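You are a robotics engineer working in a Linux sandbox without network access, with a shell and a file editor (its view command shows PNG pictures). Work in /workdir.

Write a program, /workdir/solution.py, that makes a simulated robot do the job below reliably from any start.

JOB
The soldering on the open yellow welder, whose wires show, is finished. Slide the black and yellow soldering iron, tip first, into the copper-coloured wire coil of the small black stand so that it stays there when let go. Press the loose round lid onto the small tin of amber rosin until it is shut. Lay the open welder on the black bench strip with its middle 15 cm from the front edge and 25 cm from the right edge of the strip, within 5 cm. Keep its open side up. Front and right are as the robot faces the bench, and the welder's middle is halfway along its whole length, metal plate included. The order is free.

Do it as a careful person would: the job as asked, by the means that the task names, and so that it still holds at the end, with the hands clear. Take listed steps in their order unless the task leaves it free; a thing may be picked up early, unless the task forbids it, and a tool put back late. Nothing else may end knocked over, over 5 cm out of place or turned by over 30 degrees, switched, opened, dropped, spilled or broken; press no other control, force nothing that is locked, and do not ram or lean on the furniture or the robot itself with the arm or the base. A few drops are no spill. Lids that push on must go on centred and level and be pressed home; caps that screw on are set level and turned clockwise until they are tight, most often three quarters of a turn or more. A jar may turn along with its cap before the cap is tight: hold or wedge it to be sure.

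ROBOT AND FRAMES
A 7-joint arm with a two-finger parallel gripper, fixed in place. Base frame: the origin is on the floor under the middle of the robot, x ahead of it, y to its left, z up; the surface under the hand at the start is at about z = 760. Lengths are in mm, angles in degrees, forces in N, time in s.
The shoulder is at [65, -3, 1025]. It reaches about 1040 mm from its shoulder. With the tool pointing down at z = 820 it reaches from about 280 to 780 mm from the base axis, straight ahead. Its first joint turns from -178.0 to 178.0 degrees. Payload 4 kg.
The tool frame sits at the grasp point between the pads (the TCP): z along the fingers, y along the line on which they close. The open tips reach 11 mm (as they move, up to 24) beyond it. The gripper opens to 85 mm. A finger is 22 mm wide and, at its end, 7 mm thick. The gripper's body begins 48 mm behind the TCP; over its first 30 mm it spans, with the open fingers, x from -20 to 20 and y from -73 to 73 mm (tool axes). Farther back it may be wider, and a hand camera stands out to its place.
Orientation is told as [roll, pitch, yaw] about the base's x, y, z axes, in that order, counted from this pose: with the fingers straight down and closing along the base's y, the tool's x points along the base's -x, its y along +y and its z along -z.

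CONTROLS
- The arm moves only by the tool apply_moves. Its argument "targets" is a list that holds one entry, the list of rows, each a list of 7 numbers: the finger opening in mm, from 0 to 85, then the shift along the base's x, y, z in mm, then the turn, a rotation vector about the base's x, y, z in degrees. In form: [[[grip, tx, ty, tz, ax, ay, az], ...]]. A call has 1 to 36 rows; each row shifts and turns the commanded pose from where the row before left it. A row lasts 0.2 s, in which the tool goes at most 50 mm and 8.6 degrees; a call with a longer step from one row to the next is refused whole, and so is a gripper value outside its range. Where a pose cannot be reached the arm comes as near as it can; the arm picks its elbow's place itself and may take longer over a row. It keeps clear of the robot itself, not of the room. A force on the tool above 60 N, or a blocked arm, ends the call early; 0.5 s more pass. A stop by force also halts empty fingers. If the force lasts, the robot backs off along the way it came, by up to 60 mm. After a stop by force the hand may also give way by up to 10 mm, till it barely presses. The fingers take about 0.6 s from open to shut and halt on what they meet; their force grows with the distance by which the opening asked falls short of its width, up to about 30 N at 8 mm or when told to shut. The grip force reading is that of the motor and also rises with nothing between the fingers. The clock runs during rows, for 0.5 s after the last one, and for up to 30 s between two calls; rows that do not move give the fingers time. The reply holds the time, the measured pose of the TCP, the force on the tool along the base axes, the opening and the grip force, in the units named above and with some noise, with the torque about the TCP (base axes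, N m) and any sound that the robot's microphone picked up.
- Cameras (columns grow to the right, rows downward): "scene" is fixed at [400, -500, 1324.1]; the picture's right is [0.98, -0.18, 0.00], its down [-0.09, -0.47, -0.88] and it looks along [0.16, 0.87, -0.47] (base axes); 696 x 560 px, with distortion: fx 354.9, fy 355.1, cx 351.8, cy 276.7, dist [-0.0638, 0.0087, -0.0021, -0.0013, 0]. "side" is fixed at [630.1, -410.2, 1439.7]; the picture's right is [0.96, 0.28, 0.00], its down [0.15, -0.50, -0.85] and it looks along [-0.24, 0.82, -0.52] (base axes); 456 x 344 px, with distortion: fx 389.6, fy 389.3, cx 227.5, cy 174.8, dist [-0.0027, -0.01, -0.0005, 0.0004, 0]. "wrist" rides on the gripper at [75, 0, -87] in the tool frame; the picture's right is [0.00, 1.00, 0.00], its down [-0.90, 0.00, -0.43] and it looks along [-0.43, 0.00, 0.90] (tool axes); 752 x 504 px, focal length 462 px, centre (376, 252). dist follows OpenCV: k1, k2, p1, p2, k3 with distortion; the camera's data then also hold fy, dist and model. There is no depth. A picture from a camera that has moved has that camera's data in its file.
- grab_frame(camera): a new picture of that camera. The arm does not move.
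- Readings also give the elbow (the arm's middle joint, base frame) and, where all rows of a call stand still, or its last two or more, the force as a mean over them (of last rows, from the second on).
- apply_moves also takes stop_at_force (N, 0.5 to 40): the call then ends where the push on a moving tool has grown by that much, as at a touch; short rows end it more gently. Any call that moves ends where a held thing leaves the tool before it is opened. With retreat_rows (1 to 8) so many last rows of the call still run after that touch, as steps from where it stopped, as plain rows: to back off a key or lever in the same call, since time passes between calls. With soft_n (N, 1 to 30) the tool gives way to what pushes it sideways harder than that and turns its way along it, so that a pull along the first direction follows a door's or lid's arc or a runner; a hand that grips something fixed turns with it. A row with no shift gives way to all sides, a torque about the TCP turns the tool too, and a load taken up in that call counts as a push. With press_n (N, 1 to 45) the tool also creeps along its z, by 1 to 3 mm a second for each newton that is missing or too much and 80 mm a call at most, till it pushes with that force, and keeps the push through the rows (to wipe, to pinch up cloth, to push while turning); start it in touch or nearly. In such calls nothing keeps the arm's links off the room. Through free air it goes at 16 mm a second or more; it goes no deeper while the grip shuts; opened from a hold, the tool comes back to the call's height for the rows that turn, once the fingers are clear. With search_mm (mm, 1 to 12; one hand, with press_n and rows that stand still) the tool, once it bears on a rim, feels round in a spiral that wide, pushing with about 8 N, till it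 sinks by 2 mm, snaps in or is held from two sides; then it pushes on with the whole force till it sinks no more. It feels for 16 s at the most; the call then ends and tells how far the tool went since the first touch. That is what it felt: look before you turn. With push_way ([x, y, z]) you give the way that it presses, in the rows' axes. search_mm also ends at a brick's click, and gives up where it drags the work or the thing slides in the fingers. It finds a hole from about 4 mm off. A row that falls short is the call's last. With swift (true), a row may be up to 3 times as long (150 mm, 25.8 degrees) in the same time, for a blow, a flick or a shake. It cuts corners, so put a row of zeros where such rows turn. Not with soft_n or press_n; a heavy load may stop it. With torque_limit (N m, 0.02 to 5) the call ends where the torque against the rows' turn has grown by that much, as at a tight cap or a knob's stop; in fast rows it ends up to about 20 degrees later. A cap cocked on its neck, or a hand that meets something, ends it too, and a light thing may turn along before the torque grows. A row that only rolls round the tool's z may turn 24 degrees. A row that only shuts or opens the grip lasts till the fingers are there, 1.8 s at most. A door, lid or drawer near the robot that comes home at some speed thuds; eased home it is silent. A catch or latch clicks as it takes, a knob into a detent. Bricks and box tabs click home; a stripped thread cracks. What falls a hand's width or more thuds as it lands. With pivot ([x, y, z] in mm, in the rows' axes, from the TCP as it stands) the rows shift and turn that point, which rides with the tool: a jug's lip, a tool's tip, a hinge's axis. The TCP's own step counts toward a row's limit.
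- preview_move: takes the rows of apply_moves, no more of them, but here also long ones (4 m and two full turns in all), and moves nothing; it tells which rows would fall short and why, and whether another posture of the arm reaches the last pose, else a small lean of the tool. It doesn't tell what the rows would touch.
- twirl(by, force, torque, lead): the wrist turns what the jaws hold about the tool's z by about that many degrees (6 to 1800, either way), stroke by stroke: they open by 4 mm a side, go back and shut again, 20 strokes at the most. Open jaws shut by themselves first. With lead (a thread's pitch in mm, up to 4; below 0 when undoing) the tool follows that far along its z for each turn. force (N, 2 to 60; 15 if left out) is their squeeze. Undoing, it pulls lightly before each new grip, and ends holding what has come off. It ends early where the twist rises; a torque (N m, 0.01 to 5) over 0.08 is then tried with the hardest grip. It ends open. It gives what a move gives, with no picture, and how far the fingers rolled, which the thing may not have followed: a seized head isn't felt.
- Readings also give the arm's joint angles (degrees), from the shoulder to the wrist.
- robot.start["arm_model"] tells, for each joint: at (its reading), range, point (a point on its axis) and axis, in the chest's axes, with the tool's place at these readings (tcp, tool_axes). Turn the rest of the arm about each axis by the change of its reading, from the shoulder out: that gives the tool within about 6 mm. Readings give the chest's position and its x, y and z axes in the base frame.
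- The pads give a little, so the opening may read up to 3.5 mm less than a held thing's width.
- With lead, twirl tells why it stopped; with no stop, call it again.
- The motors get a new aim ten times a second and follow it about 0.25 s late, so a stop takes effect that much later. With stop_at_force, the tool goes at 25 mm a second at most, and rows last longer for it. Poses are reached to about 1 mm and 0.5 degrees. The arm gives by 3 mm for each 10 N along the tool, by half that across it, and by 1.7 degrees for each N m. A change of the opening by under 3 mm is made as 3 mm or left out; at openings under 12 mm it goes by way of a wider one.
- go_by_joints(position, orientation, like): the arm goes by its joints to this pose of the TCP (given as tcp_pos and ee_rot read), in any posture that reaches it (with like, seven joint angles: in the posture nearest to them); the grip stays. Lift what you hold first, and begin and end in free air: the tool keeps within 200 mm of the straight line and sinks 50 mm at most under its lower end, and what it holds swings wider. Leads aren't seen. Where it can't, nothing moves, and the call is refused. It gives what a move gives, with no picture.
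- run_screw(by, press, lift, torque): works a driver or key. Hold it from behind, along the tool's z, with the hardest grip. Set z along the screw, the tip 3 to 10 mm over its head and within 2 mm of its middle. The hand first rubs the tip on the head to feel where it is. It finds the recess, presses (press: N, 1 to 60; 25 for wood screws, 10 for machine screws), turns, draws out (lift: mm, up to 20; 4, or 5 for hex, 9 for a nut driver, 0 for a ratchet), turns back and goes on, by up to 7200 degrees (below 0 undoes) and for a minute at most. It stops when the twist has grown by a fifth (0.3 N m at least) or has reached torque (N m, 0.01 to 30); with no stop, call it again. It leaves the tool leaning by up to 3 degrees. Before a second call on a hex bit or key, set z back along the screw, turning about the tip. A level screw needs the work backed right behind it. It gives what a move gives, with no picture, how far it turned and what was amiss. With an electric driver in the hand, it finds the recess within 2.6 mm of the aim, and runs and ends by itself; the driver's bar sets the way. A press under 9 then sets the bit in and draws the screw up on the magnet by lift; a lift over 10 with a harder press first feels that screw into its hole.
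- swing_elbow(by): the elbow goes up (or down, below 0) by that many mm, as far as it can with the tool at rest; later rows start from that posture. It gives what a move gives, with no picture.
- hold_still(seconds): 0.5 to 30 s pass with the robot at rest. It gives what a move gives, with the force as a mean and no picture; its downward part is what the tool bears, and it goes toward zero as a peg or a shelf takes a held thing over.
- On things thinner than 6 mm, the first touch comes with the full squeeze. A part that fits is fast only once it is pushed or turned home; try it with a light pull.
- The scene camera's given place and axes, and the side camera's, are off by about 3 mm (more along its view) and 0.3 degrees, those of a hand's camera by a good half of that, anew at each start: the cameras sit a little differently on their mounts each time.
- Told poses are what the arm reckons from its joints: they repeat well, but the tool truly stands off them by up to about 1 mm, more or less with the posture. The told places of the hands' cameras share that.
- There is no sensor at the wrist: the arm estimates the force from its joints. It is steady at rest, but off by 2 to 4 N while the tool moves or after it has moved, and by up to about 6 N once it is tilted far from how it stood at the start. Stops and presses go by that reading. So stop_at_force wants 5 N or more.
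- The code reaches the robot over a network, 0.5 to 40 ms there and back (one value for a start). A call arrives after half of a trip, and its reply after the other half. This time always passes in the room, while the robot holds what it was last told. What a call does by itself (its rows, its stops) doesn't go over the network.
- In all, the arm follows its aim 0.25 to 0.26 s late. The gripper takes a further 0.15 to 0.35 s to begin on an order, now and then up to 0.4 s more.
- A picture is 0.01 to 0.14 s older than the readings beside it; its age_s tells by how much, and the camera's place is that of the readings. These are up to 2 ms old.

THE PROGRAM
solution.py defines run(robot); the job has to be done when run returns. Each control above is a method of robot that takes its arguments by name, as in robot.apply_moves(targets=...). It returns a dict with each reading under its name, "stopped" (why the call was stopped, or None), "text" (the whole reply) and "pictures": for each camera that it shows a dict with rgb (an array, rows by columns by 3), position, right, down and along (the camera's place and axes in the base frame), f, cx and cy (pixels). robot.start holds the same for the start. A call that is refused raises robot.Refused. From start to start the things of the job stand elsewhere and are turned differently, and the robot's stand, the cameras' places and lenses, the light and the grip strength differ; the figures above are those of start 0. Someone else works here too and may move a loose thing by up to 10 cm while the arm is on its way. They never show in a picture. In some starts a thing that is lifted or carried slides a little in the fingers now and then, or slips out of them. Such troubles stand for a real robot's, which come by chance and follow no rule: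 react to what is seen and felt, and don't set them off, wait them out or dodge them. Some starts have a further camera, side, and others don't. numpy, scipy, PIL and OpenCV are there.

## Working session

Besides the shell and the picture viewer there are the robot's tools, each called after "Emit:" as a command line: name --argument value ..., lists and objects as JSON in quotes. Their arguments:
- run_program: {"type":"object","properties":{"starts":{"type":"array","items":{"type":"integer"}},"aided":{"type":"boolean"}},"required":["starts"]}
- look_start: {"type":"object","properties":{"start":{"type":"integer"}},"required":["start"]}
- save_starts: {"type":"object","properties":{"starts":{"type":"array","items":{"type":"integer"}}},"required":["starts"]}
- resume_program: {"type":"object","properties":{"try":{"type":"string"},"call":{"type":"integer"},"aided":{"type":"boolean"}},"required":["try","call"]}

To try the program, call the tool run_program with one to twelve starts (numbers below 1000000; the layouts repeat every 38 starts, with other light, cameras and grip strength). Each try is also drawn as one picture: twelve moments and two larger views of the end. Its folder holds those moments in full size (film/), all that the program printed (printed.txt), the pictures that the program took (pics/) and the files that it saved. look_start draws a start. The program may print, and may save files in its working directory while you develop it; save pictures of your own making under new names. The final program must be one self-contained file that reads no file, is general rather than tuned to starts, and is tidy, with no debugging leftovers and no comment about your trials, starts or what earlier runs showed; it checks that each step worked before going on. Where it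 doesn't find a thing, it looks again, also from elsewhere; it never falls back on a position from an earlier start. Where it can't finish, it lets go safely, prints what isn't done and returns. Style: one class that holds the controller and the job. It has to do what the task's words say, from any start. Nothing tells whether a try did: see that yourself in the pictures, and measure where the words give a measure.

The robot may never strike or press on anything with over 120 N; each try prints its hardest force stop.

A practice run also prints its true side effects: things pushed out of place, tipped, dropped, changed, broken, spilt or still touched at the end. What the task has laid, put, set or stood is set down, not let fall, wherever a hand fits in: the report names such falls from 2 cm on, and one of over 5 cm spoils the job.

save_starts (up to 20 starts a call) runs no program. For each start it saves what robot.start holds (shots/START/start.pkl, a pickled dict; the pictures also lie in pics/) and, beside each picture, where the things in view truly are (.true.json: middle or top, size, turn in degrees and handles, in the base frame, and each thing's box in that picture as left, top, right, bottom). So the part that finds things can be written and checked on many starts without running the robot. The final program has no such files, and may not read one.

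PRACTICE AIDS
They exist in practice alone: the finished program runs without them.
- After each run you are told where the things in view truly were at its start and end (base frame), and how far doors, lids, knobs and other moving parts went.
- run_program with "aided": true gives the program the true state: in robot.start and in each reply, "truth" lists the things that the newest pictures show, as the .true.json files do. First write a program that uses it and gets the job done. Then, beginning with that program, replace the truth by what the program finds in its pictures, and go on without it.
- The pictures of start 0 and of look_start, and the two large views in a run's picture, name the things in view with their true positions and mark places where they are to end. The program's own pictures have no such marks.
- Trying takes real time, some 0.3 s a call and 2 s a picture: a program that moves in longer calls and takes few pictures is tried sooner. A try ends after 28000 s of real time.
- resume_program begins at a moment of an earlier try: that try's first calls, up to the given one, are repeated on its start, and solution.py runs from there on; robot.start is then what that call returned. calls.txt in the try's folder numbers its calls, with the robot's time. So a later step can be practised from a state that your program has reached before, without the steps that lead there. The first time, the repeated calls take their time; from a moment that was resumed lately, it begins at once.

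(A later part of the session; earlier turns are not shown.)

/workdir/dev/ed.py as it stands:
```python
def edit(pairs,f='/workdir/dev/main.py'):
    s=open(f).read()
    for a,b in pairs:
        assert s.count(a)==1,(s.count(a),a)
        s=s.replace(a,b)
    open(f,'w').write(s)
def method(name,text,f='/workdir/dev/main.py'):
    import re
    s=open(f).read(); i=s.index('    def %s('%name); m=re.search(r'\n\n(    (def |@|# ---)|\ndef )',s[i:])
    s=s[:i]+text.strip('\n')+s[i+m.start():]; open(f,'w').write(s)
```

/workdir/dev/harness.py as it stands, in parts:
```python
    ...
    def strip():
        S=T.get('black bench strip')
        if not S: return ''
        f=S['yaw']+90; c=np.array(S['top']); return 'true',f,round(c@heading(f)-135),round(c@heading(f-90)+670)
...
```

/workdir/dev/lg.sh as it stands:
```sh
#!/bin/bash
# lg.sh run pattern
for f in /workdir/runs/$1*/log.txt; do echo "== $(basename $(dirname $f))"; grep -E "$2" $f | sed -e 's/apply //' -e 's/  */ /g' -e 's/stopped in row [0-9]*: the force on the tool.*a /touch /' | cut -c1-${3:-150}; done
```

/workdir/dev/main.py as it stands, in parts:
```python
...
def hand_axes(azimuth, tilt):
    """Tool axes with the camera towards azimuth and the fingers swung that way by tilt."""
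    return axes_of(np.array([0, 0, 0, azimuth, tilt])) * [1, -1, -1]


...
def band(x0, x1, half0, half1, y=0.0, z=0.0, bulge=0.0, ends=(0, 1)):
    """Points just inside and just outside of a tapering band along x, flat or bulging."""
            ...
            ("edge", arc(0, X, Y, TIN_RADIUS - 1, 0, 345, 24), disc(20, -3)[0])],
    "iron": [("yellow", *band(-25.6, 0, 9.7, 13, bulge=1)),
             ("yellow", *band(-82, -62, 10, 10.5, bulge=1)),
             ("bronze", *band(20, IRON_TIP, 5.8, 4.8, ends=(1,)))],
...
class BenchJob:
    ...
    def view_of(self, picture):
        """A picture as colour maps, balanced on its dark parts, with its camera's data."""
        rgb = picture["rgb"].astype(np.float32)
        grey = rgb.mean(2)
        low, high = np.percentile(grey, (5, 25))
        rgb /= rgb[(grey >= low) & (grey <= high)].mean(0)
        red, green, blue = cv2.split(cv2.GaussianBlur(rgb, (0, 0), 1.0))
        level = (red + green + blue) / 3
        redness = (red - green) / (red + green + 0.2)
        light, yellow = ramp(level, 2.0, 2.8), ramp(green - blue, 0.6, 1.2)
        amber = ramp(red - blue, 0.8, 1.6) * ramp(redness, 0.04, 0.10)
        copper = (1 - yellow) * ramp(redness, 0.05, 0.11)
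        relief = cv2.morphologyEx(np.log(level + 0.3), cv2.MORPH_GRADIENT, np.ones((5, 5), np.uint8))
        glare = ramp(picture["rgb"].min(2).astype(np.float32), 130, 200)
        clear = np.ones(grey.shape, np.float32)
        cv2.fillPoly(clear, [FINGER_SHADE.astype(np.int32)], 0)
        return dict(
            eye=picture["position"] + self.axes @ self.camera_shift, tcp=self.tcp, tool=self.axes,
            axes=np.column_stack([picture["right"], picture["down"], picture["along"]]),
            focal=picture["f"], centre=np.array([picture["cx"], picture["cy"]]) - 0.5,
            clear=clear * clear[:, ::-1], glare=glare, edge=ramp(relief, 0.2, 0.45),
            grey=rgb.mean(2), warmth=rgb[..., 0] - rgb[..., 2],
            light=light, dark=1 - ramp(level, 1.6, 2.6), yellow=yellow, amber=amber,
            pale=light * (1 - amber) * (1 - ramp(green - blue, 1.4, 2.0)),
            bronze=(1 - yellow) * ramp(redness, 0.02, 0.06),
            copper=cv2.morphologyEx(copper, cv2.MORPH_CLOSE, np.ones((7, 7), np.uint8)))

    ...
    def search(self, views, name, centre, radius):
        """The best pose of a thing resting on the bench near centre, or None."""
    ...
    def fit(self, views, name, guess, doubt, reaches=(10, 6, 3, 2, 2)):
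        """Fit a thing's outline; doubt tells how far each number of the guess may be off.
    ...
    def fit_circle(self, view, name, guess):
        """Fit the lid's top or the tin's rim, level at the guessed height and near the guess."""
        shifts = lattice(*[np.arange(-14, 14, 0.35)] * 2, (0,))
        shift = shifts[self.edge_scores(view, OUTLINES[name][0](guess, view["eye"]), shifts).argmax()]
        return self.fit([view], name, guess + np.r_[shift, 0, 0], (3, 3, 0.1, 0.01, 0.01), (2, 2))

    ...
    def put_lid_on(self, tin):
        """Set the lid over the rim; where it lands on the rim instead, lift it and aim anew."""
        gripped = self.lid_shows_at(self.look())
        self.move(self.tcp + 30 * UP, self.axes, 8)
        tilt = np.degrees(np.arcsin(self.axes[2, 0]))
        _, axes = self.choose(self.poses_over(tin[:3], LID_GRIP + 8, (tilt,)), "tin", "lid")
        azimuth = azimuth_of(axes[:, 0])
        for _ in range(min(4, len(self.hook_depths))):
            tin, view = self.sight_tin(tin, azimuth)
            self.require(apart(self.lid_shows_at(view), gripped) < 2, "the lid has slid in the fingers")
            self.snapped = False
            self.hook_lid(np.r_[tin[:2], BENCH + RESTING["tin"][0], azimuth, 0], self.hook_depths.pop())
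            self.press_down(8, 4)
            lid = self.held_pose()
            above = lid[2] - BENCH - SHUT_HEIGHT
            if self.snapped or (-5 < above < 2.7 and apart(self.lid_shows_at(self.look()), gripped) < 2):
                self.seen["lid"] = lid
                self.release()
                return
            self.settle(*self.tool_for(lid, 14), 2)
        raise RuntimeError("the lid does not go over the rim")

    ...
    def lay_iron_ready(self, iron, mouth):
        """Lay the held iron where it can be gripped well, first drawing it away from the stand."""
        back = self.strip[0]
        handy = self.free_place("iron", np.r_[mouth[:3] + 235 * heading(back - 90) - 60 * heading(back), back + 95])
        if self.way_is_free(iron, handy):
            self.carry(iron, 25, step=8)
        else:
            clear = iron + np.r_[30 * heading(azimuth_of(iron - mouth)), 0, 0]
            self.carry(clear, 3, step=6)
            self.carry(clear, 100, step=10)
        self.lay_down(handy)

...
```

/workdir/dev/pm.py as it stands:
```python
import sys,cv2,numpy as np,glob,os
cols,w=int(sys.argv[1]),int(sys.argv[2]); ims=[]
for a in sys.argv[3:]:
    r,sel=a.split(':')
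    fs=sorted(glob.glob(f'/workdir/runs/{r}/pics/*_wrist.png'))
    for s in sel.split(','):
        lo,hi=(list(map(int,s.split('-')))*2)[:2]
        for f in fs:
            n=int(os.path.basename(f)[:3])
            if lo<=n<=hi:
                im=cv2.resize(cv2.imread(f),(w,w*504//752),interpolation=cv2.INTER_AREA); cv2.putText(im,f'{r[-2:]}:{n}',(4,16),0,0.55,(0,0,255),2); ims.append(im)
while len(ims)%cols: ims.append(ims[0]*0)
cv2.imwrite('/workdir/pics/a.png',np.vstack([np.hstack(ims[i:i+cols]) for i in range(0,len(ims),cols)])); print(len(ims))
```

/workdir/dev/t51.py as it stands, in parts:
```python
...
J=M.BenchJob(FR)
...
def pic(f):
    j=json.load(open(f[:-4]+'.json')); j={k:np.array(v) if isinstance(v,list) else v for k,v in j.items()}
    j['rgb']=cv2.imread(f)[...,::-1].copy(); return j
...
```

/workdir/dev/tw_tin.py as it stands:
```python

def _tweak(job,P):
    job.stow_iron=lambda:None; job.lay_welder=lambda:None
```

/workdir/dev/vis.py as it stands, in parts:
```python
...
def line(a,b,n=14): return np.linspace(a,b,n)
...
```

```bash
cd /workdir/dev; cat > p51.py <<'E'
from ed import *
edit([('''    "iron": [("yellow", *band(-25.6, 0, 9.7, 13, bulge=1)),
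             ("yellow", *band(-82, -62, 10, 10.5, bulge=1)),''','''    "iron": [("glossy_yellow", *band(-25.6, 0, 9.7, 13, bulge=1)),
             ("glossy_yellow", *band(-82, -62, 10, 10.5, bulge=1)),'''),
('''yellow=yellow, amber=amber,
''','''amber=amber,
            yellow=yellow, glossy_yellow=np.maximum(yellow, 0.55 * glare),
'''),
('back + 95])','back + 85])')])
E
PYTHONPATH=. python3 p51.py; cat main.py harness.py tw_tin.py > ../solution.py; python3 -m py_compile ../solution.py; cat ../runs/040_start92/printed.txt; sed -n 20,80p ../runs/040_start92/calls.txt | tr '\n' ';'
```

```text
Setback: the lid does not go over the rim.
Done: the tin is shut, the iron is in its stand and the welder is in its place.
20 31.7 s apply_moves;21 31.8 s grab_frame;22 35.5 s go_by_joints;23 36.2 s apply_moves;24 36.3 s grab_frame;25 36.4 s preview_move;26 38.5 s apply_moves;27 39.8 s apply_moves;28 39.8 s grab_frame;29 41.0 s apply_moves;30 42.9 s apply_moves;31 44.7 s apply_moves;32 44.7 s grab_frame;33 46.3 s apply_moves;34 46.4 s preview_move;35 50.3 s apply_moves;36 50.3 s grab_frame;37 51.8 s apply_moves;38 52.7 s apply_moves;39 55.8 s apply_moves;40 57.1 s apply_moves;41 58.0 s apply_moves;42 58.9 s apply_moves;43 60.2 s apply_moves;44 60.3 s grab_frame;45 61.8 s apply_moves;46 62.7 s apply_moves;47 65.8 s apply_moves;48 67.1 s apply_moves;49 68.0 s apply_moves;50 68.9 s apply_moves;51 70.2 s apply_moves;52 70.2 s grab_frame;53 71.7 s apply_moves;54 72.6 s apply_moves;55 75.7 s apply_moves;56 77.0 s apply_moves;57 78.0 s apply_moves;58 78.9 s apply_moves;59 80.2 s apply_moves;60 80.2 s grab_frame;61 81.7 s apply_moves;62 82.6 s apply_moves;63 85.7 s apply_moves;64 87.0 s apply_moves;65 87.0 s grab_frame;66 88.0 s apply_moves;67 88.9 s apply_moves;68 91.7 s apply_moves;69 93.8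 s apply_moves;70 94.9 s apply_moves;71 96.4 s apply_moves;72 97.5 s apply_moves;73 98.6 s apply_moves;74 102.1 s go_by_joints;75 102.8 s apply_moves;76 102.8 s grab_frame;77 105.7 s go_by_joints;78 106.4 s apply_moves;79 106.5 s grab_frame;80 110.2 s go_by_joints;
```

Emit:
run_program --starts '[92]' --aided true

```text
start 92: the program ran to its end; ended at 86 s after 64 calls; force stops 0; side effects: none; picture: runs/043_start92/film.png
truly, at the start (base frame, mm): soldering iron middle [462.0, 290.0, 773.0], turned 54.0 degrees; iron stand coil top [318.0, 530.0, 795.0], turned -136.0 degrees; rosin tin middle [247.0, 370.0, 770.0], turned -82.0 degrees; open welder middle [646.0, 330.0, 786.0], turned -34.0 degrees; black bench strip top [187.0, 527.0, 760.0], turned -45.0 degrees; iron stand middle [297.0, 509.0, 804.0], turned -45.0 degrees; rosin tin lid middle [57.0, 580.0, 764.0], turned -45.0 degrees; short screw middle [484.0, 477.0, 762.0], turned -25.0 degrees; heater plate middle [322.0, 664.0, 771.0], turned -47.0 degrees; long-nose pliers middle [516.0, 564.0, 766.0], turned 10.0 degrees; pliers handle middle [488.0, 587.0, 766.0], turned to 0.0 degrees (shut 0.0, open 28.0); heater plate middle [384.0, 700.0, 771.0], turned -45.0 degrees; short screw middle [585.0, 502.0, 762.0], turned -49.0 degrees
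truly, at the end (base frame, mm): soldering iron middle [462.0, 290.0, 773.0], turned 54.0 degrees; iron stand coil top [318.0, 530.0, 795.0], turned -136.0 degrees; rosin tin middle [250.0, 375.0, 770.0], turned -81.0 degrees; open welder middle [646.0, 330.0, 786.0], turned -34.0 degrees; black bench strip top [187.0, 527.0, 760.0], turned -45.0 degrees; rosin tin lid middle [250.0, 375.0, 779.0], turned -73.0 degrees; iron stand middle [297.0, 509.0, 804.0], turned -45.0 degrees; heater plate middle [322.0, 664.0, 771.0], turned -47.0 degrees; long-nose pliers middle [516.0, 564.0, 766.0], turned 10.0 degrees; pliers handle middle [488.0, 587.0, 766.0], turned to 0.0 degrees (shut 0.0, open 28.0); heater plate middle [384.0, 700.0, 771.0], turned -45.0 degrees; solder wire middle [661.0, 431.0, 761.0], turned -45.0 degrees; short screw middle [537.0, 686.0, 762.0], turned 95.0 degrees; heater plate middle [403.0, 777.0, 771.0], turned -43.0 degrees
truly, parts that move: pliers handle turns from 0 (shut) to 28 (open) degrees: 0 at the start, 0 to 0 on the way, 0 at the end
Done: the tin is shut, the iron is in its stand and the welder is in its place.
t 85.8 calls 64 pics 16 cpu 7
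```

```bash
cd /workdir/dev; python3 pm.py 3 560 040_start92:28-65 043_start92:28-36; ./lg.sh 043 'take|lid_shows|hook|press|fit (lid|tin)' 190
```

```text
9
== 043_start92
 fit lid [ 57.6 579.1 768.9 0. 0. ] 0.98 err [ 0.6 -0.9 0.9]
 fit lid [ 57.6 579.1 769. 45. 0.3] 0.99 err [ 0.6 -0.9 1. ]
 fit lid [ 57.6 579.1 769. 90. 0.4] 1.00 err [ 0.6 -0.9 1. ]
 fit lid [ 57.6 579.1 768.9 135. 0.5] 0.97 err [ 0.6 -0.9 0.9]
26 38.3 x1.3 take_lid/hover/move [ 57.3 531.2 884.9] F [0.5 0. 1.5] w 85.2 q [ 69 44 -38 81 28 64 -22]
27 39.6 x1.3 take_lid/hover/move [ 57.8 530.1 815.6] F [ 0.3 -0.5 1.8] w 85.2 q [ 70 50 -36 86 33 56 -25]
 pic 8 _run_code/shut_tin/take_lid
 fit lid [ 57.5 579.4 768. 90.2 -0. ] 1.00 err [ 0.5 -0.6 0. ]
29 40.9 x1.3 shut_tin/take_lid/move [ 57.6 578.9 807.4] F [ 0.6 -1. 0.9] w 85.2 q [ 73 55 -35 74 33 60 -22]
30 42.8 x1.5 take/feel/move [ 57.8 579.5 777.1] F [ 2.2 -0.6 1.4] w 85.2 q [ 73 58 -34 75 34 57 -23]
31 44.6 x1.9 take_lid/take/set_opening [ 57.6 579.6 777.4] F [1.2 0.6 0.2] w 65.3 q [ 73 58 -34 75 34 57 -23]
 fit lid [ 57.4 579.9 768. 90.2 -0. ] 0.70 err [ 0.4 -0.1 -0. ]
 lid_shows_at [ 0.3 -0.2 9.4] [([57.0, 580.0, 764.0], 0), ([247.0, 370.0, 770.0], 0)]
 fit tin [247.2 369. 779.5 3.1 0. ] 0.93 err [ 0.2 -1. -0.5]
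 fit lid [226. 327.2 817.2 63.1 -0.1] 0.73 err [1. 0.2 0.2]
 lid_shows_at [ 0.3 -0.1 9.6] [([225.0, 327.0, 813.0], 0), ([247.0, 370.0, 770.0], 0)]
37 51.7 x2.0 put_lid_on/hook_lid/move [243.5 363.3 815.4] F [ 0.2 -0.2 1.1] w 65.3 q [ 47 30 -22 124 37 19 -36]
38 52.6 x2.9 hook_lid/settle/move [243.3 362.3 808.2] F [0.8 0.3 1.4] w 65.3 q [ 48 31 -20 124 38 18 -37]
39 55.8 x1.7 put_lid_on/hook_lid/move [249.8 373.5 795.1] F [0.3 0. 0.7] w 65.3 q [ 42 40 -30 110 32 38 -29]
40 57.1 x1.7 shut_tin/put_lid_on/press_down [250.2 374.2 793.6] F [-0.2 0. 9.5] w 65.3 q [ 42 40 -30 110 32 38 -29]
 fit lid [250.1 374.4 784.1 62.9 0.3] 0.80 err [ 1.1 -0.6 0.1]
 lid_shows_at [ 0.1 -0.2 9.5] [([249.0, 375.0, 780.0], 0), ([249.0, 375.0, 770.0], 0)]
 fit lid [250.1 374.1 784.6 -0. -0.5] 0.97 err [ 1.1 -0.9 0.6]
 fit lid [250.1 374.1 784.6 45. -0.4] 0.97 err [ 1.1 -0.9 0.6]
 fit lid [250.1 374.1 784.7 90. -0.3] 1.00 err [ 1.1 -0.9 0.7]
 fit lid [250.1 374.1 784.7 135. 0.4] 1.00 err [ 1.1 -0.9 0.7]
52 69.2 x1.3 press_lid/hover/move [250.7 373.6 884.7] F [ 0. -0.8 1.3] w 0.0 q [ 59 26 -5 105 3 49 -2]
53 70.5 x2.3 press_lid/hover/move [250.1 374.3 814.7] F [0.2 1.1 0.4] w 0.0 q [ 59 34 -5 109 4 37 -3]
54 72.2 x2.6 shut_tin/press_lid/press_down [250.6 374.8 807.7] F [ 0.1 -1.2 7.5] w 0.0 q [ 60 35 -4 110 4 36 -4]
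55 75.1 x2.3 shut_tin/press_lid/press_down [250.6 374.9 806.2] F [-2.8 -7.5 44. ] w 0.0 q [ 60 35 -4 110 4 35 -4] !! None ['heard:snap']
56 76.8 x2.0 shut_tin/press_lid/move [249.4 374.4 856.1] F [ 0.4 -0.2 0.8] w 0.0 q [ 59 29 -6 107 4 44 -4]
 fit lid [250.3 374.3 783.4 -0. -0.6] 1.00 err [ 0.3 -0.7 0.4]
 fit lid [250.3 374.3 783.3 45. -0.4] 1.00 err [ 0.3 -0.7 0.3]
 fit lid [250.3 374.3 783.4 90. -0.3] 1.00 err [ 0.3 -0.7 0.4]
 fit lid [250.3 374.2 783.5 135. 0.4] 1.00 err [ 0.3 -0.8 0.5]
```

View /workdir/pics/a.png

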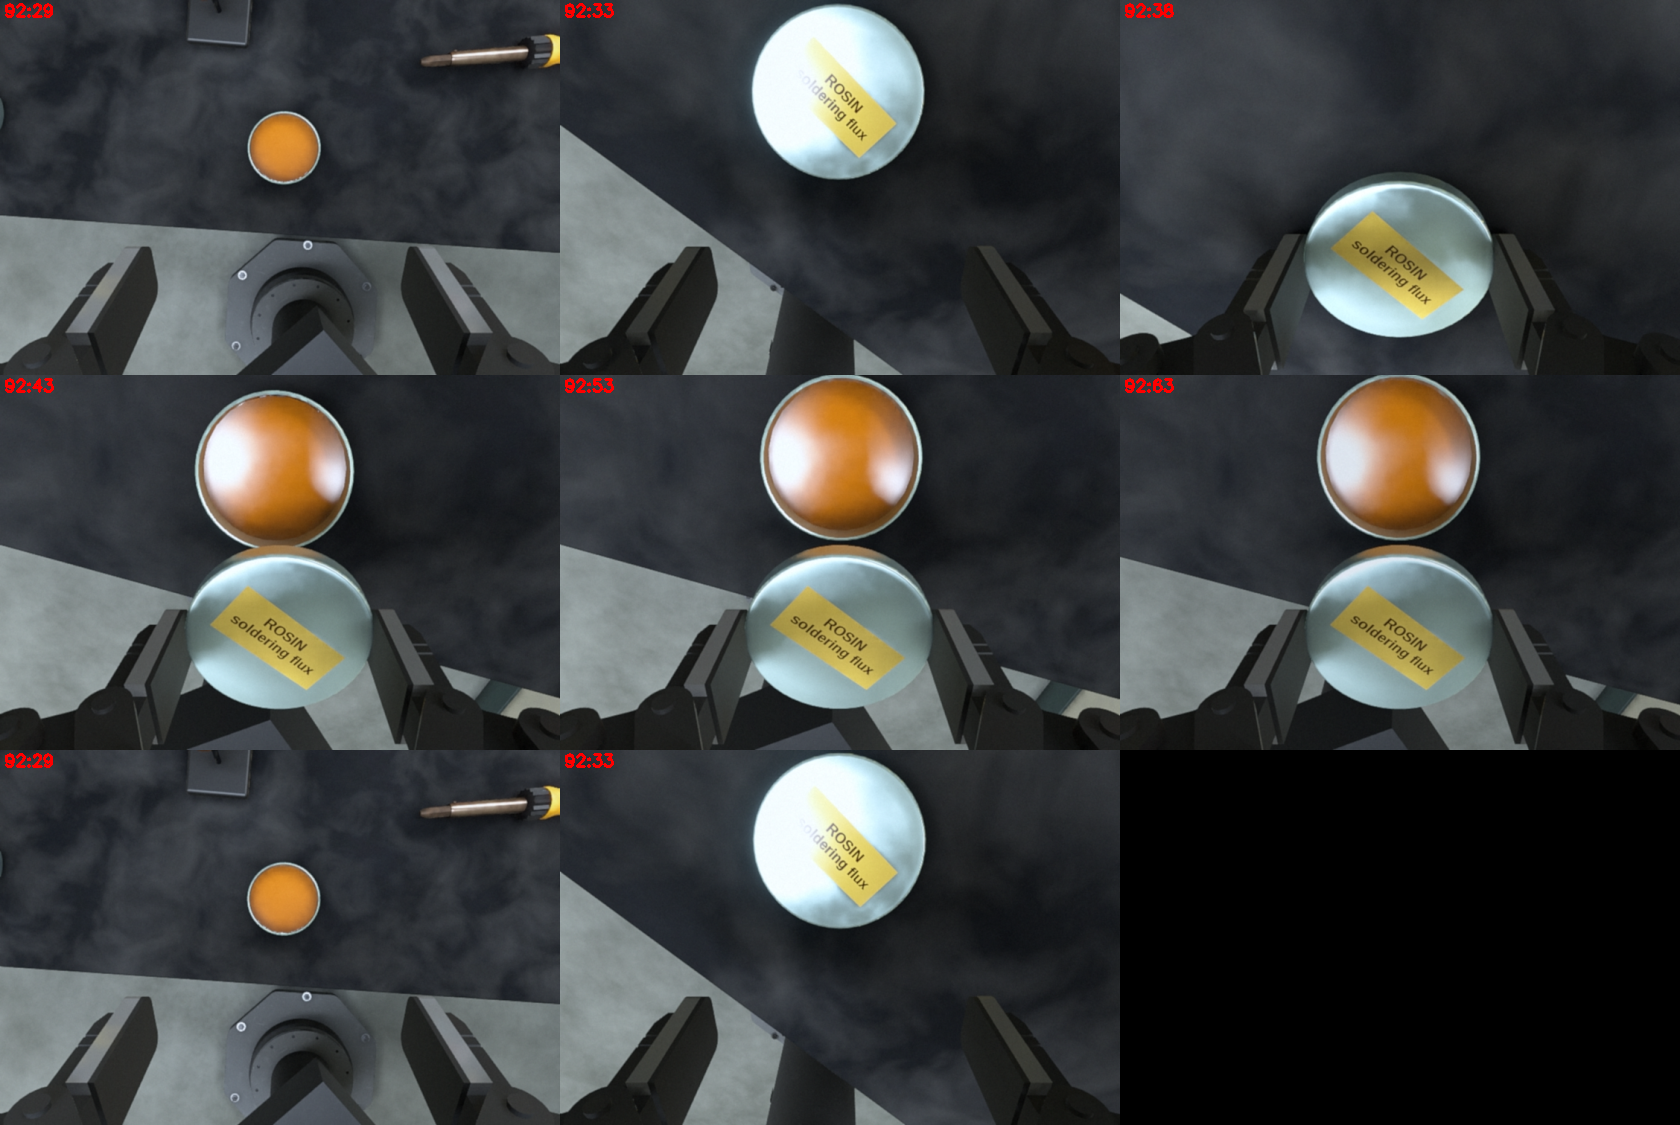

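```bash
cd /workdir/dev; cat > ../solution.py <<'E'
def run(robot):
    o=robot.grab_frame(camera='wrist')
    print({k:robot.start[k] for k in('tcp_pos','ee_rot','contact_force','gripper_width','joint angles') if k in robot.start})
    for t in o['truth']:
        if 'rosin' in t['name']: print({k:v for k,v in t.items() if k!='box'})
E
```

```text
(no output)
```

Emit:
resume_program --try "040_start92" --call 31 --aided true

```text
start 92: the program ran to its end; ended at 45 s after 1 calls; force stops 0; side effects: rosin/cap is still touched; picture: runs/044_start92/film.png
truly, at the start (base frame, mm): soldering iron middle [462.0, 290.0, 773.0], turned 54.0 degrees; iron stand coil top [318.0, 530.0, 795.0], turned -136.0 degrees; rosin tin middle [247.0, 370.0, 770.0], turned -82.0 degrees; open welder middle [646.0, 330.0, 786.0], turned -34.0 degrees; black bench strip top [187.0, 527.0, 760.0], turned -45.0 degrees; iron stand middle [297.0, 509.0, 804.0], turned -45.0 degrees; rosin tin lid middle [57.0, 580.0, 764.0], turned -45.0 degrees; short screw middle [484.0, 477.0, 762.0], turned -25.0 degrees; heater plate middle [322.0, 664.0, 771.0], turned -47.0 degrees; long-nose pliers middle [516.0, 564.0, 766.0], turned 10.0 degrees; pliers handle middle [488.0, 587.0, 766.0], turned to 0.0 degrees (shut 0.0, open 28.0); heater plate middle [384.0, 700.0, 771.0], turned -45.0 degrees; short screw middle [585.0, 502.0, 762.0], turned -49.0 degrees
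truly, at the end (base frame, mm): soldering iron middle [462.0, 290.0, 773.0], turned 54.0 degrees; iron stand coil top [318.0, 530.0, 795.0], turned -136.0 degrees; rosin tin middle [247.0, 370.0, 770.0], turned -82.0 degrees; open welder middle [646.0, 330.0, 786.0], turned -34.0 degrees; black bench strip top [187.0, 527.0, 760.0], turned -45.0 degrees; rosin tin lid middle [57.0, 580.0, 764.0], turned -45.0 degrees; iron stand middle [297.0, 509.0, 804.0], turned -45.0 degrees; heater plate middle [322.0, 664.0, 771.0], turned -47.0 degrees; short screw middle [88.0, 880.0, 762.0], turned 65.0 degrees; heater plate middle [384.0, 700.0, 771.0], turned -45.0 degrees; housing cover middle [275.0, 881.0, 773.0], turned -37.0 degrees; heater plate middle [403.0, 777.0, 771.0], turned -43.0 degrees; housing cover middle [109.0, 949.0, 808.0], turned -41.0 degrees; short screw middle [339.0, 884.0, 762.0], turned 30.0 degrees; pliers handle middle [488.0, 587.0, 766.0], turned to 0.0 degrees (shut 0.0, open 28.0); long-nose pliers middle [516.0, 564.0, 766.0], turned 10.0 degrees
truly, parts that move: pliers handle turns from 0 (shut) to 28 (open) degrees: 0 at the start, 0 to 0 on the way, 0 at the end
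{'tcp_pos': [57.8, 579.3, 777.5], 'ee_rot': [0.1, 0.3, -89.5], 'contact_force': [1.8, 0.2, 0.9], 'gripper_width': 65.3, 'joint angles': [73.0, 57.6, -34.5, 75.5, 34.8, 57.1, -23.3]}
{'name': 'rosin tin', 'centre': [247.0, 370.0, 770.0], 'size': [60.0, 60.0, 20.0], 'yaw': -82.0, 'tilt': 0, 'foot_top_z': [760.0, 780.0]}
{'name': 'rosin tin lid', 'centre': [57.0, 580.0, 764.0], 'size': [66.0, 65.0, 8.0], 'yaw': -45.0, 'tilt': 0, 'foot_top_z': [760.0, 768.0]}
```

Emit:
resume_program --try "040_start92" --call 40 --aided true

```text
start 92: the program ran to its end; ended at 57 s after 1 calls; force stops 0; side effects: rosin/cap is still touched; picture: runs/045_start92/film.png
truly, at the start (base frame, mm): soldering iron middle [462.0, 290.0, 773.0], turned 54.0 degrees; iron stand coil top [318.0, 530.0, 795.0], turned -136.0 degrees; rosin tin middle [247.0, 370.0, 770.0], turned -82.0 degrees; open welder middle [646.0, 330.0, 786.0], turned -34.0 degrees; black bench strip top [187.0, 527.0, 760.0], turned -45.0 degrees; iron stand middle [297.0, 509.0, 804.0], turned -45.0 degrees; rosin tin lid middle [57.0, 580.0, 764.0], turned -45.0 degrees; short screw middle [484.0, 477.0, 762.0], turned -25.0 degrees; heater plate middle [322.0, 664.0, 771.0], turned -47.0 degrees; long-nose pliers middle [516.0, 564.0, 766.0], turned 10.0 degrees; pliers handle middle [488.0, 587.0, 766.0], turned to 0.0 degrees (shut 0.0, open 28.0); heater plate middle [384.0, 700.0, 771.0], turned -45.0 degrees; short screw middle [585.0, 502.0, 762.0], turned -49.0 degrees
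truly, at the end (base frame, mm): soldering iron middle [462.0, 290.0, 773.0], turned 54.0 degrees; iron stand coil top [318.0, 530.0, 795.0], turned -136.0 degrees; rosin tin middle [249.0, 374.0, 770.0], turned -81.0 degrees; open welder middle [646.0, 330.0, 786.0], turned -34.0 degrees; black bench strip top [187.0, 527.0, 760.0], turned -45.0 degrees; rosin tin lid middle [250.0, 375.0, 780.0], turned -72.0 degrees; iron stand middle [297.0, 509.0, 804.0], turned -45.0 degrees; heater plate middle [322.0, 664.0, 771.0], turned -47.0 degrees; long-nose pliers middle [516.0, 564.0, 766.0], turned 10.0 degrees; pliers handle middle [488.0, 587.0, 766.0], turned to 0.0 degrees (shut 0.0, open 28.0); heater plate middle [384.0, 700.0, 771.0], turned -45.0 degrees; solder wire middle [661.0, 431.0, 761.0], turned -45.0 degrees; short screw middle [537.0, 686.0, 762.0], turned 95.0 degrees; heater plate middle [403.0, 777.0, 771.0], turned -43.0 degrees
truly, parts that move: pliers handle turns from 0 (shut) to 28 (open) degrees: 0 at the start, 0 to 0 on the way, 0 at the end
{'tcp_pos': [250.4, 373.8, 793.6], 'ee_rot': [0.3, 0.2, -116.9], 'contact_force': [-0.5, -1.7, 8.6], 'gripper_width': 65.3, 'joint angles': [42.6, 40.2, -30.1, 110.1, 32.2, 38.0, -29.7]}
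{'name': 'rosin tin', 'centre': [249.0, 374.0, 770.0], 'size': [60.0, 60.0, 20.0], 'yaw': -81.0, 'tilt': 0, 'foot_top_z': [760.0, 780.0]}
{'name': 'rosin tin lid', 'centre': [250.0, 375.0, 780.0], 'size': [66.0, 65.0, 8.0], 'yaw': -72.0, 'tilt': 0, 'foot_top_z': [776.0, 784.0]}
```

Emit:
resume_program --try "040_start92" --call 48 --aided true

```text
start 92: the program ran to its end; ended at 67 s after 1 calls; force stops 0; side effects: rosin/cap is still touched; picture: runs/046_start92/film.png
truly, at the start (base frame, mm): soldering iron middle [462.0, 290.0, 773.0], turned 54.0 degrees; iron stand coil top [318.0, 530.0, 795.0], turned -136.0 degrees; rosin tin middle [247.0, 370.0, 770.0], turned -82.0 degrees; open welder middle [646.0, 330.0, 786.0], turned -34.0 degrees; black bench strip top [187.0, 527.0, 760.0], turned -45.0 degrees; iron stand middle [297.0, 509.0, 804.0], turned -45.0 degrees; rosin tin lid middle [57.0, 580.0, 764.0], turned -45.0 degrees; short screw middle [484.0, 477.0, 762.0], turned -25.0 degrees; heater plate middle [322.0, 664.0, 771.0], turned -47.0 degrees; long-nose pliers middle [516.0, 564.0, 766.0], turned 10.0 degrees; pliers handle middle [488.0, 587.0, 766.0], turned to 0.0 degrees (shut 0.0, open 28.0); heater plate middle [384.0, 700.0, 771.0], turned -45.0 degrees; short screw middle [585.0, 502.0, 762.0], turned -49.0 degrees
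truly, at the end (base frame, mm): soldering iron middle [462.0, 290.0, 773.0], turned 54.0 degrees; iron stand coil top [318.0, 530.0, 795.0], turned -136.0 degrees; rosin tin middle [252.0, 379.0, 770.0], turned -80.0 degrees; open welder middle [646.0, 330.0, 786.0], turned -34.0 degrees; black bench strip top [187.0, 527.0, 760.0], turned -45.0 degrees; rosin tin lid middle [252.0, 379.0, 780.0], turned -72.0 degrees; iron stand middle [297.0, 509.0, 804.0], turned -45.0 degrees; heater plate middle [322.0, 664.0, 771.0], turned -47.0 degrees; long-nose pliers middle [516.0, 564.0, 766.0], turned 10.0 degrees; pliers handle middle [488.0, 587.0, 766.0], turned to 0.0 degrees (shut 0.0, open 28.0); heater plate middle [384.0, 700.0, 771.0], turned -45.0 degrees; solder wire middle [661.0, 431.0, 761.0], turned -45.0 degrees; short screw middle [537.0, 686.0, 762.0], turned 95.0 degrees; heater plate middle [403.0, 777.0, 771.0], turned -43.0 degrees
truly, parts that move: pliers handle turns from 0 (shut) to 28 (open) degrees: 0 at the start, 0 to 0 on the way, 0 at the end
{'tcp_pos': [253.1, 378.5, 793.4], 'ee_rot': [0.0, 0.6, -116.8], 'contact_force': [0.4, -0.3, 7.3], 'gripper_width': 65.3, 'joint angles': [41.9, 40.7, -30.9, 109.5, 32.8, 38.2, -29.8]}
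{'name': 'rosin tin', 'centre': [252.0, 379.0, 770.0], 'size': [60.0, 60.0, 20.0], 'yaw': -80.0, 'tilt': 0, 'foot_top_z': [760.0, 780.0]}
{'name': 'rosin tin lid', 'centre': [252.0, 379.0, 780.0], 'size': [66.0, 65.0, 8.0], 'yaw': -72.0, 'tilt': 0, 'foot_top_z': [776.0, 784.0]}
```

```bash
cd /workdir/runs; for f in $(ls 040_start92/pics/*_wrist.json | sed -n 10,26p); do echo $f $(cut -c1-140 $f); done; echo; for f in 04[456]_start92/pics/*wrist.json; do echo $f $(cut -c1-140 $f); done; diff 040_start92/solution.py ../dev/sol_v2.py && echo same
```

```text
040_start92/pics/033_wrist.json {"position": [57.2, 605.8, 903.1], "right": [1.0, -0.0019, 0.0002], "down": [-0.0019, -0.9038, 0.428], "along": [-0.0006, -0.428, -0.9038],
040_start92/pics/038_wrist.json {"position": [56.1, 654.7, 865.9], "right": [1.0, 0.0062, 0.0005], "down": [0.0054, -0.9045, 0.4266], "along": [0.0031, -0.4266, -0.9045], "
040_start92/pics/043_wrist.json {"position": [261.0, 393.1, 916.2], "right": [0.8912, -0.4538, -0.0023], "down": [-0.4091, -0.8055, 0.4286], "along": [-0.1963, -0.381, -0.9
040_start92/pics/053_wrist.json {"position": [258.5, 393.4, 916.1], "right": [0.8925, -0.4511, 0.0002], "down": [-0.4089, -0.8087, 0.4228], "along": [-0.1905, -0.3775, -0.9
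040_start92/pics/063_wrist.json {"position": [261.2, 397.6, 915.5], "right": [0.8897, -0.4564, 0.0055], "down": [-0.4158, -0.8056, 0.4221], "along": [-0.1882, -0.3778, -0.9
040_start92/pics/072_wrist.json {"position": [263.6, 402.8, 915.5], "right": [0.8913, -0.4534, 0.0044], "down": [-0.4115, -0.8047, 0.4278], "along": [-0.1904, -0.3831, -0.9
040_start92/pics/079_wrist.json {"position": [288.7, 450.2, 883.1], "right": [0.8911, -0.4537, -0.0037], "down": [-0.4095, -0.8078, 0.4241], "along": [-0.1954, -0.3764, -0.
040_start92/pics/092_wrist.json {"position": [40.0, 552.1, 1071.1], "right": [0.8508, -0.5255, -0.0009], "down": [-0.5253, -0.8505, 0.026], "along": [-0.0144, -0.0216, -0.9
040_start92/pics/095_wrist.json {"position": [103.4, 654.2, 1001.0], "right": [0.8479, -0.5301, 0.0031], "down": [-0.4716, -0.7514, 0.4616], "along": [-0.2423, -0.3928, -0.
040_start92/pics/099_wrist.json {"position": [230.9, 353.9, 1071.2], "right": [0.7486, -0.6631, 0.0021], "down": [-0.6629, -0.7482, 0.0259], "along": [-0.0156, -0.0207, -0.
040_start92/pics/103_wrist.json {"position": [56.5, 606.8, 903.8], "right": [1.0, 0.0058, -0.0047], "down": [0.0073, -0.9027, 0.4302], "along": [-0.0017, -0.4302, -0.9027],
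040_start92/pics/108_wrist.json {"position": [56.1, 654.9, 865.5], "right": [1.0, -0.0012, 0.0011], "down": [-0.0015, -0.9018, 0.432], "along": [0.0005, -0.432, -0.9018], "
040_start92/pics/113_wrist.json {"position": [267.6, 403.3, 916.5], "right": [0.8883, -0.4593, -0.0016], "down": [-0.4132, -0.8007, 0.4337], "along": [-0.2004, -0.3846, -0.
040_start92/pics/119_wrist.json {"position": [290.6, 452.8, 881.7], "right": [0.8881, -0.4597, 0.0046], "down": [-0.4163, -0.8, 0.4321], "along": [-0.1951, -0.3856, -0.9018
040_start92/pics/126_wrist.json {"position": [235.2, 361.0, 1071.2], "right": [0.7507, -0.6607, -0.0021], "down": [-0.6603, -0.7504, 0.0297], "along": [-0.0213, -0.0209, -0
040_start92/pics/129_wrist.json {"position": [315.5, 451.3, 1000.8], "right": [0.7488, -0.6629, 0.0015], "down": [-0.588, -0.6631, 0.4632], "along": [-0.3059, -0.3477, -0.8
040_start92/pics/142_wrist.json {"position": [235.2, 360.6, 1071.3], "right": [0.7521, -0.6589, 0.0006], "down": [-0.6587, -0.7518, 0.0302], "along": [-0.0195, -0.0232, -0.

044_start92/pics/039_wrist.json {"position": [56.0, 654.6, 865.7], "right": [1.0, 0.0062, 0.0006], "down": [0.0053, -0.9044, 0.4268], "along": [0.0031, -0.4269, -0.9043], "
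045_start92/pics/052_wrist.json {"position": [283.0, 441.5, 881.7], "right": [0.8913, -0.4534, 0.0049], "down": [-0.4117, -0.8048, 0.4275], "along": [-0.1899, -0.3831, -0.9
046_start92/pics/064_wrist.json {"position": [285.9, 445.6, 882.1], "right": [0.8916, -0.4528, -0.0003], "down": [-0.4105, -0.8085, 0.4218], "along": [-0.1913, -0.376, -0.9
same
```

```bash
cd /workdir/dev; cat > t54.py <<'E'
from t51 import *
fs=[f'../runs/040_start92/pics/{n:03d}_wrist.png' for n in (38,43,53,63,72,79,108,113,119)]+sorted(glob.glob('../runs/04[456]_start92/pics/*wrist.png'))
C=np.array([[0,1,0],[-np.cos(np.radians(25.3)),0,-np.sin(np.radians(25.3))],[-np.sin(np.radians(25.3)),0,np.cos(np.radians(25.3))]])
for f in fs:
    p=pic(f); A=hand_axes(0,0); J.tcp,J.axes=np.array([0,0,800.]),A
    p['position']=J.tcp+A@[75,0,-87]; p['right'],p['down'],p['along']=C@A.T
    v=J.view_of(p); g,sh=J.fit_circle(v,'lid',np.array([0,0,790.5,0,0])); h,s2=J.fit([v],'lid',g,(5,5,5,.01,6),(3,2,2))
    print(f[8:],g[:3],round(sh,2),h,round(s2,2))
E
python3 t54.py
```

```text
040_start92/pics/038_wrist.png [ -3.2    0.08 790.62] 0.57 [ -1.99   0.17 792.34   0.     1.4 ] 0.78
040_start92/pics/043_wrist.png [ -0.88   0.24 790.85] 0.88 [ -0.35   0.14 791.32  -0.    -0.36] 0.7
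040_start92/pics/053_wrist.png [ -0.81   0.23 790.82] 0.83 [  0.02  -0.02 791.58  -0.    -0.25] 0.8
040_start92/pics/063_wrist.png [ -1.03   0.15 790.81] 0.75 [ -0.38   0.16 791.33  -0.    -0.34] 0.7
040_start92/pics/072_wrist.png [ -5.06  -1.27 790.51] 0.35 [ -5.08  -1.2  789.79  -0.    -2.39] 0.52
040_start92/pics/079_wrist.png [ -9.21  -0.01 790.42] 0.18 [ -8.4   -0.12 791.93   0.     3.44] 0.58
040_start92/pics/108_wrist.png [ -3.39  -0.15 790.52] 0.58 [ -2.84   0.19 792.02  -0.     2.24] 0.75
040_start92/pics/113_wrist.png [ -3.52   0.05 790.5 ] 0.57 [ -2.4    0.18 792.03   0.     1.66] 0.83
040_start92/pics/119_wrist.png [ -3.52   0.07 790.51] 0.58 [ -2.48   0.16 792.1   -0.     1.74] 0.85
044_start92/pics/039_wrist.png [ -3.21  -0.03 790.61] 0.58 [ -2.1    0.19 792.3    0.     1.51] 0.77
045_start92/pics/052_wrist.png [ -3.48   0.05 790.62] 0.53 [ -2.26   0.23 792.45  -0.     1.59] 0.77
046_start92/pics/064_wrist.png [ -3.58  -0.31 790.69] 0.58 [ -2.21   0.15 792.62  -0.     1.31] 0.73
```

```bash
cd /workdir/dev; python3 - <<'E'
import cv2,numpy as np
fs=[f'../runs/040_start92/pics/{n:03d}_wrist.png' for n in (38,43,63,72,79,113)]
t=[]
for f in fs:
    im=cv2.imread(f)[210:470,230:520]; im=cv2.resize(im,None,fx=1.7,fy=1.7)
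    for y in range(0,440,40): cv2.line(im,(0,y),(500,y),(0,0,200),1)
    cv2.putText(im,f[-13:-10],(4,16),0,.6,(0,255,0),2); t.append(im)
cv2.imwrite('/workdir/pics/a.png',np.vstack([np.hstack(t[:3]),np.hstack(t[3:])]))
E
```

```text
(no output)
```

View /workdir/pics/a.png

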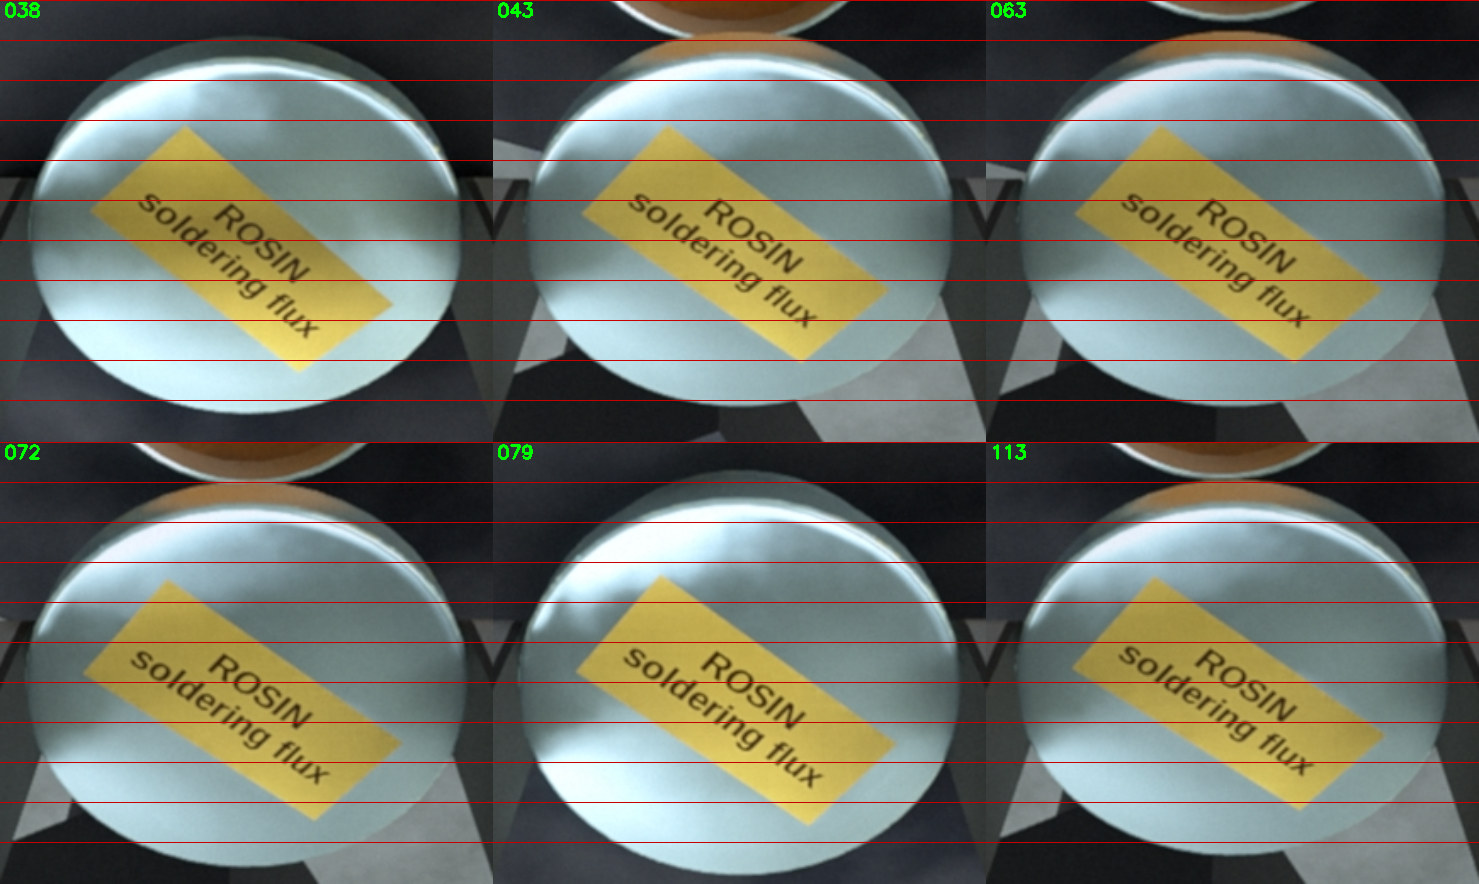

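```bash
cd /workdir/dev; python3 - <<'E'
import glob,re,numpy as np
out=[]
for f in sorted(glob.glob('../runs/*/log.txt')):
    v=[np.array(re.search(r'\[([^\]]*)\]',l).group(1).split(),float) for l in open(f) if l.strip().startswith('lid_shows_at')]
    if len(v)>1: out.append('%s:%s'%(f[8:-8].replace('_start','/'),','.join('%.1f'%np.hypot(*(x-v[0])[:2]) for x in v[1:])))
print(' '.join(out))
E
```

```text
009/0:0.1,0.3 009/10:0.4,0.6 009/2:0.7,0.6 009/27:0.7,0.9 009/5:0.3,0.3,1.3,1.8,0.3,1.9,0.7,1.7,2.2,0.6,1.4,0.2,1.6,0.5,1.5,1.1 009/7:0.6,0.7 015/0:0.4,0.9 015/11:0.8,0.2 015/12:1.6,1.3,1.3 015/13:0.8,0.4 015/14:0.5,0.8 015/16:0.4,0.6 015/17:1.1,3.2,3.3,0.4,0.1,0.3,9.6,0.3,0.2,0.4,1.2,1.4 015/5:0.2,0.3 018/18:0.1,0.4 018/19:0.9,2.6,0.4,0.4,1.5,0.4,2.0,0.1,0.3,0.3,0.3,0.5,0.7,0.6,0.6,0.8,0.4,1.3,0.1,0.5,0.8,0.9 018/20:0.2,0.1 018/22:0.4,1.3 018/23:0.1,0.4 018/24:0.6,0.1,0.4 018/25:0.3,0.3,0.6,0.1,0.7,0.4,0.1,0.6 018/26:0.3,0.5 018/28:0.2,0.4 018/29:0.4,0.2 019/17:0.7,0.7 019/19:1.3,1.5 019/25:0.2,0.3 019/26:0.3,0.4 019/7:0.4,0.2 019/8:1.2,0.1 020/19:0.1,0.3,1.2,0.3,0.3,1.1,1.2,1.0 020/22:1.1,1.3,0.9,0.5,1.3,1.2,1.1,1.0 020/29:0.9,0.6,0.8,1.1,0.5,0.7,0.4,0.5 021/30:0.5,0.5,0.3 021/31:0.4,0.2 021/32:0.6,0.7,0.6,0.9 021/33:0.5 021/34:0.7,0.0,0.3,0.4 021/35:0.3,0.3,0.5,0.1 021/36:0.5,0.3,0.0 021/37:1.0 022/38:0.6,0.4 022/39:7.3,0.2,0.1,0.2,0.5 022/40:0.9,0.1 022/41:0.7,0.1 022/42:0.3,0.2 022/43:0.5,0.4 022/44:0.0,0.5 022/45:0.8,0.1 022/46:0.5,1.1 022/47:0.2,0.5 022/48:0.2,0.1 022/49:0.6,0.6 023/50:0.4,2.8,4.1,4.8,5.1,3.1,4.4,4.2,3.1,3.8,3.2,3.9 023/51:0.1,0.2,0.6,0.5 023/52:0.6 023/53:0.4,0.3 023/54:0.3,0.4,0.5,0.4,0.8 023/55:0.5,0.4 023/56:0.5,0.2,0.4,0.4 023/57:0.0 023/58:0.4,0.3,0.3,0.8 023/59:0.3,0.4 028/60:0.2 028/61:0.4,0.2 028/62:0.3,0.6,0.2 028/63:0.2,0.1,1.4,0.3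 028/64:0.3,0.3 028/65:0.2,1.2,1.9,0.9 028/66:0.3,0.5,2.3,0.8,2.3,0.8,0.7,2.7,1.8,2.2,0.5,0.1,1.4,2.2,1.5,0.2,0.5,2.5,1.0,0.4,0.2,2.4,1.6,0.3,0.6,0.6,5.4,5.5,0.7,0.9,1.1,0.9,0.7 028/67:0.9 028/69:0.2,0.2 029/70:0.1,0.6,0.2 029/71:0.6,0.7,1.2,0.6 029/72:0.8,0.5,0.6,0.8 029/73:0.8,0.5 029/74:0.4,0.8,0.2,0.6 029/75:0.4,0.2,0.7 029/76:1.9,2.3,0.7,10.2,10.8,0.9,0.6,0.3 029/77:0.3,0.8,0.8,1.6 029/78:0.6,1.4,0.7 029/79:0.2,0.3,0.4 032/83:0.9,0.5 032/84:0.1,0.2 032/86:0.8,0.5 037/39:0.3,0.1 037/41:1.0,0.5 037/47:0.7,0.3 037/81:0.4,0.4 037/82:0.6,0.1 037/83:0.9,0.9 037/84:0.7,0.3 037/86:0.4,0.4 043/92:0.1,0.2
```

```bash
cd /workdir/dev; cat > p52.py <<'E'
from ed import *
edit([('range(min(4, len(self.hook_depths)))','range(min(2, len(self.hook_depths)))')])
E
PYTHONPATH=. python3 p52.py; grep -v 'self.last_score' main.py > ../solution.py; cp ../solution.py sol_v3.py; python3 -m py_compile ../solution.py; python3 -m pyflakes ../solution.py 2>&1 | head; awk 'length>120' ../solution.py; grep -n -i "truth\|open(\|pickle" ../solution.py
```

```text
python3.13: No module named pyflakes
```

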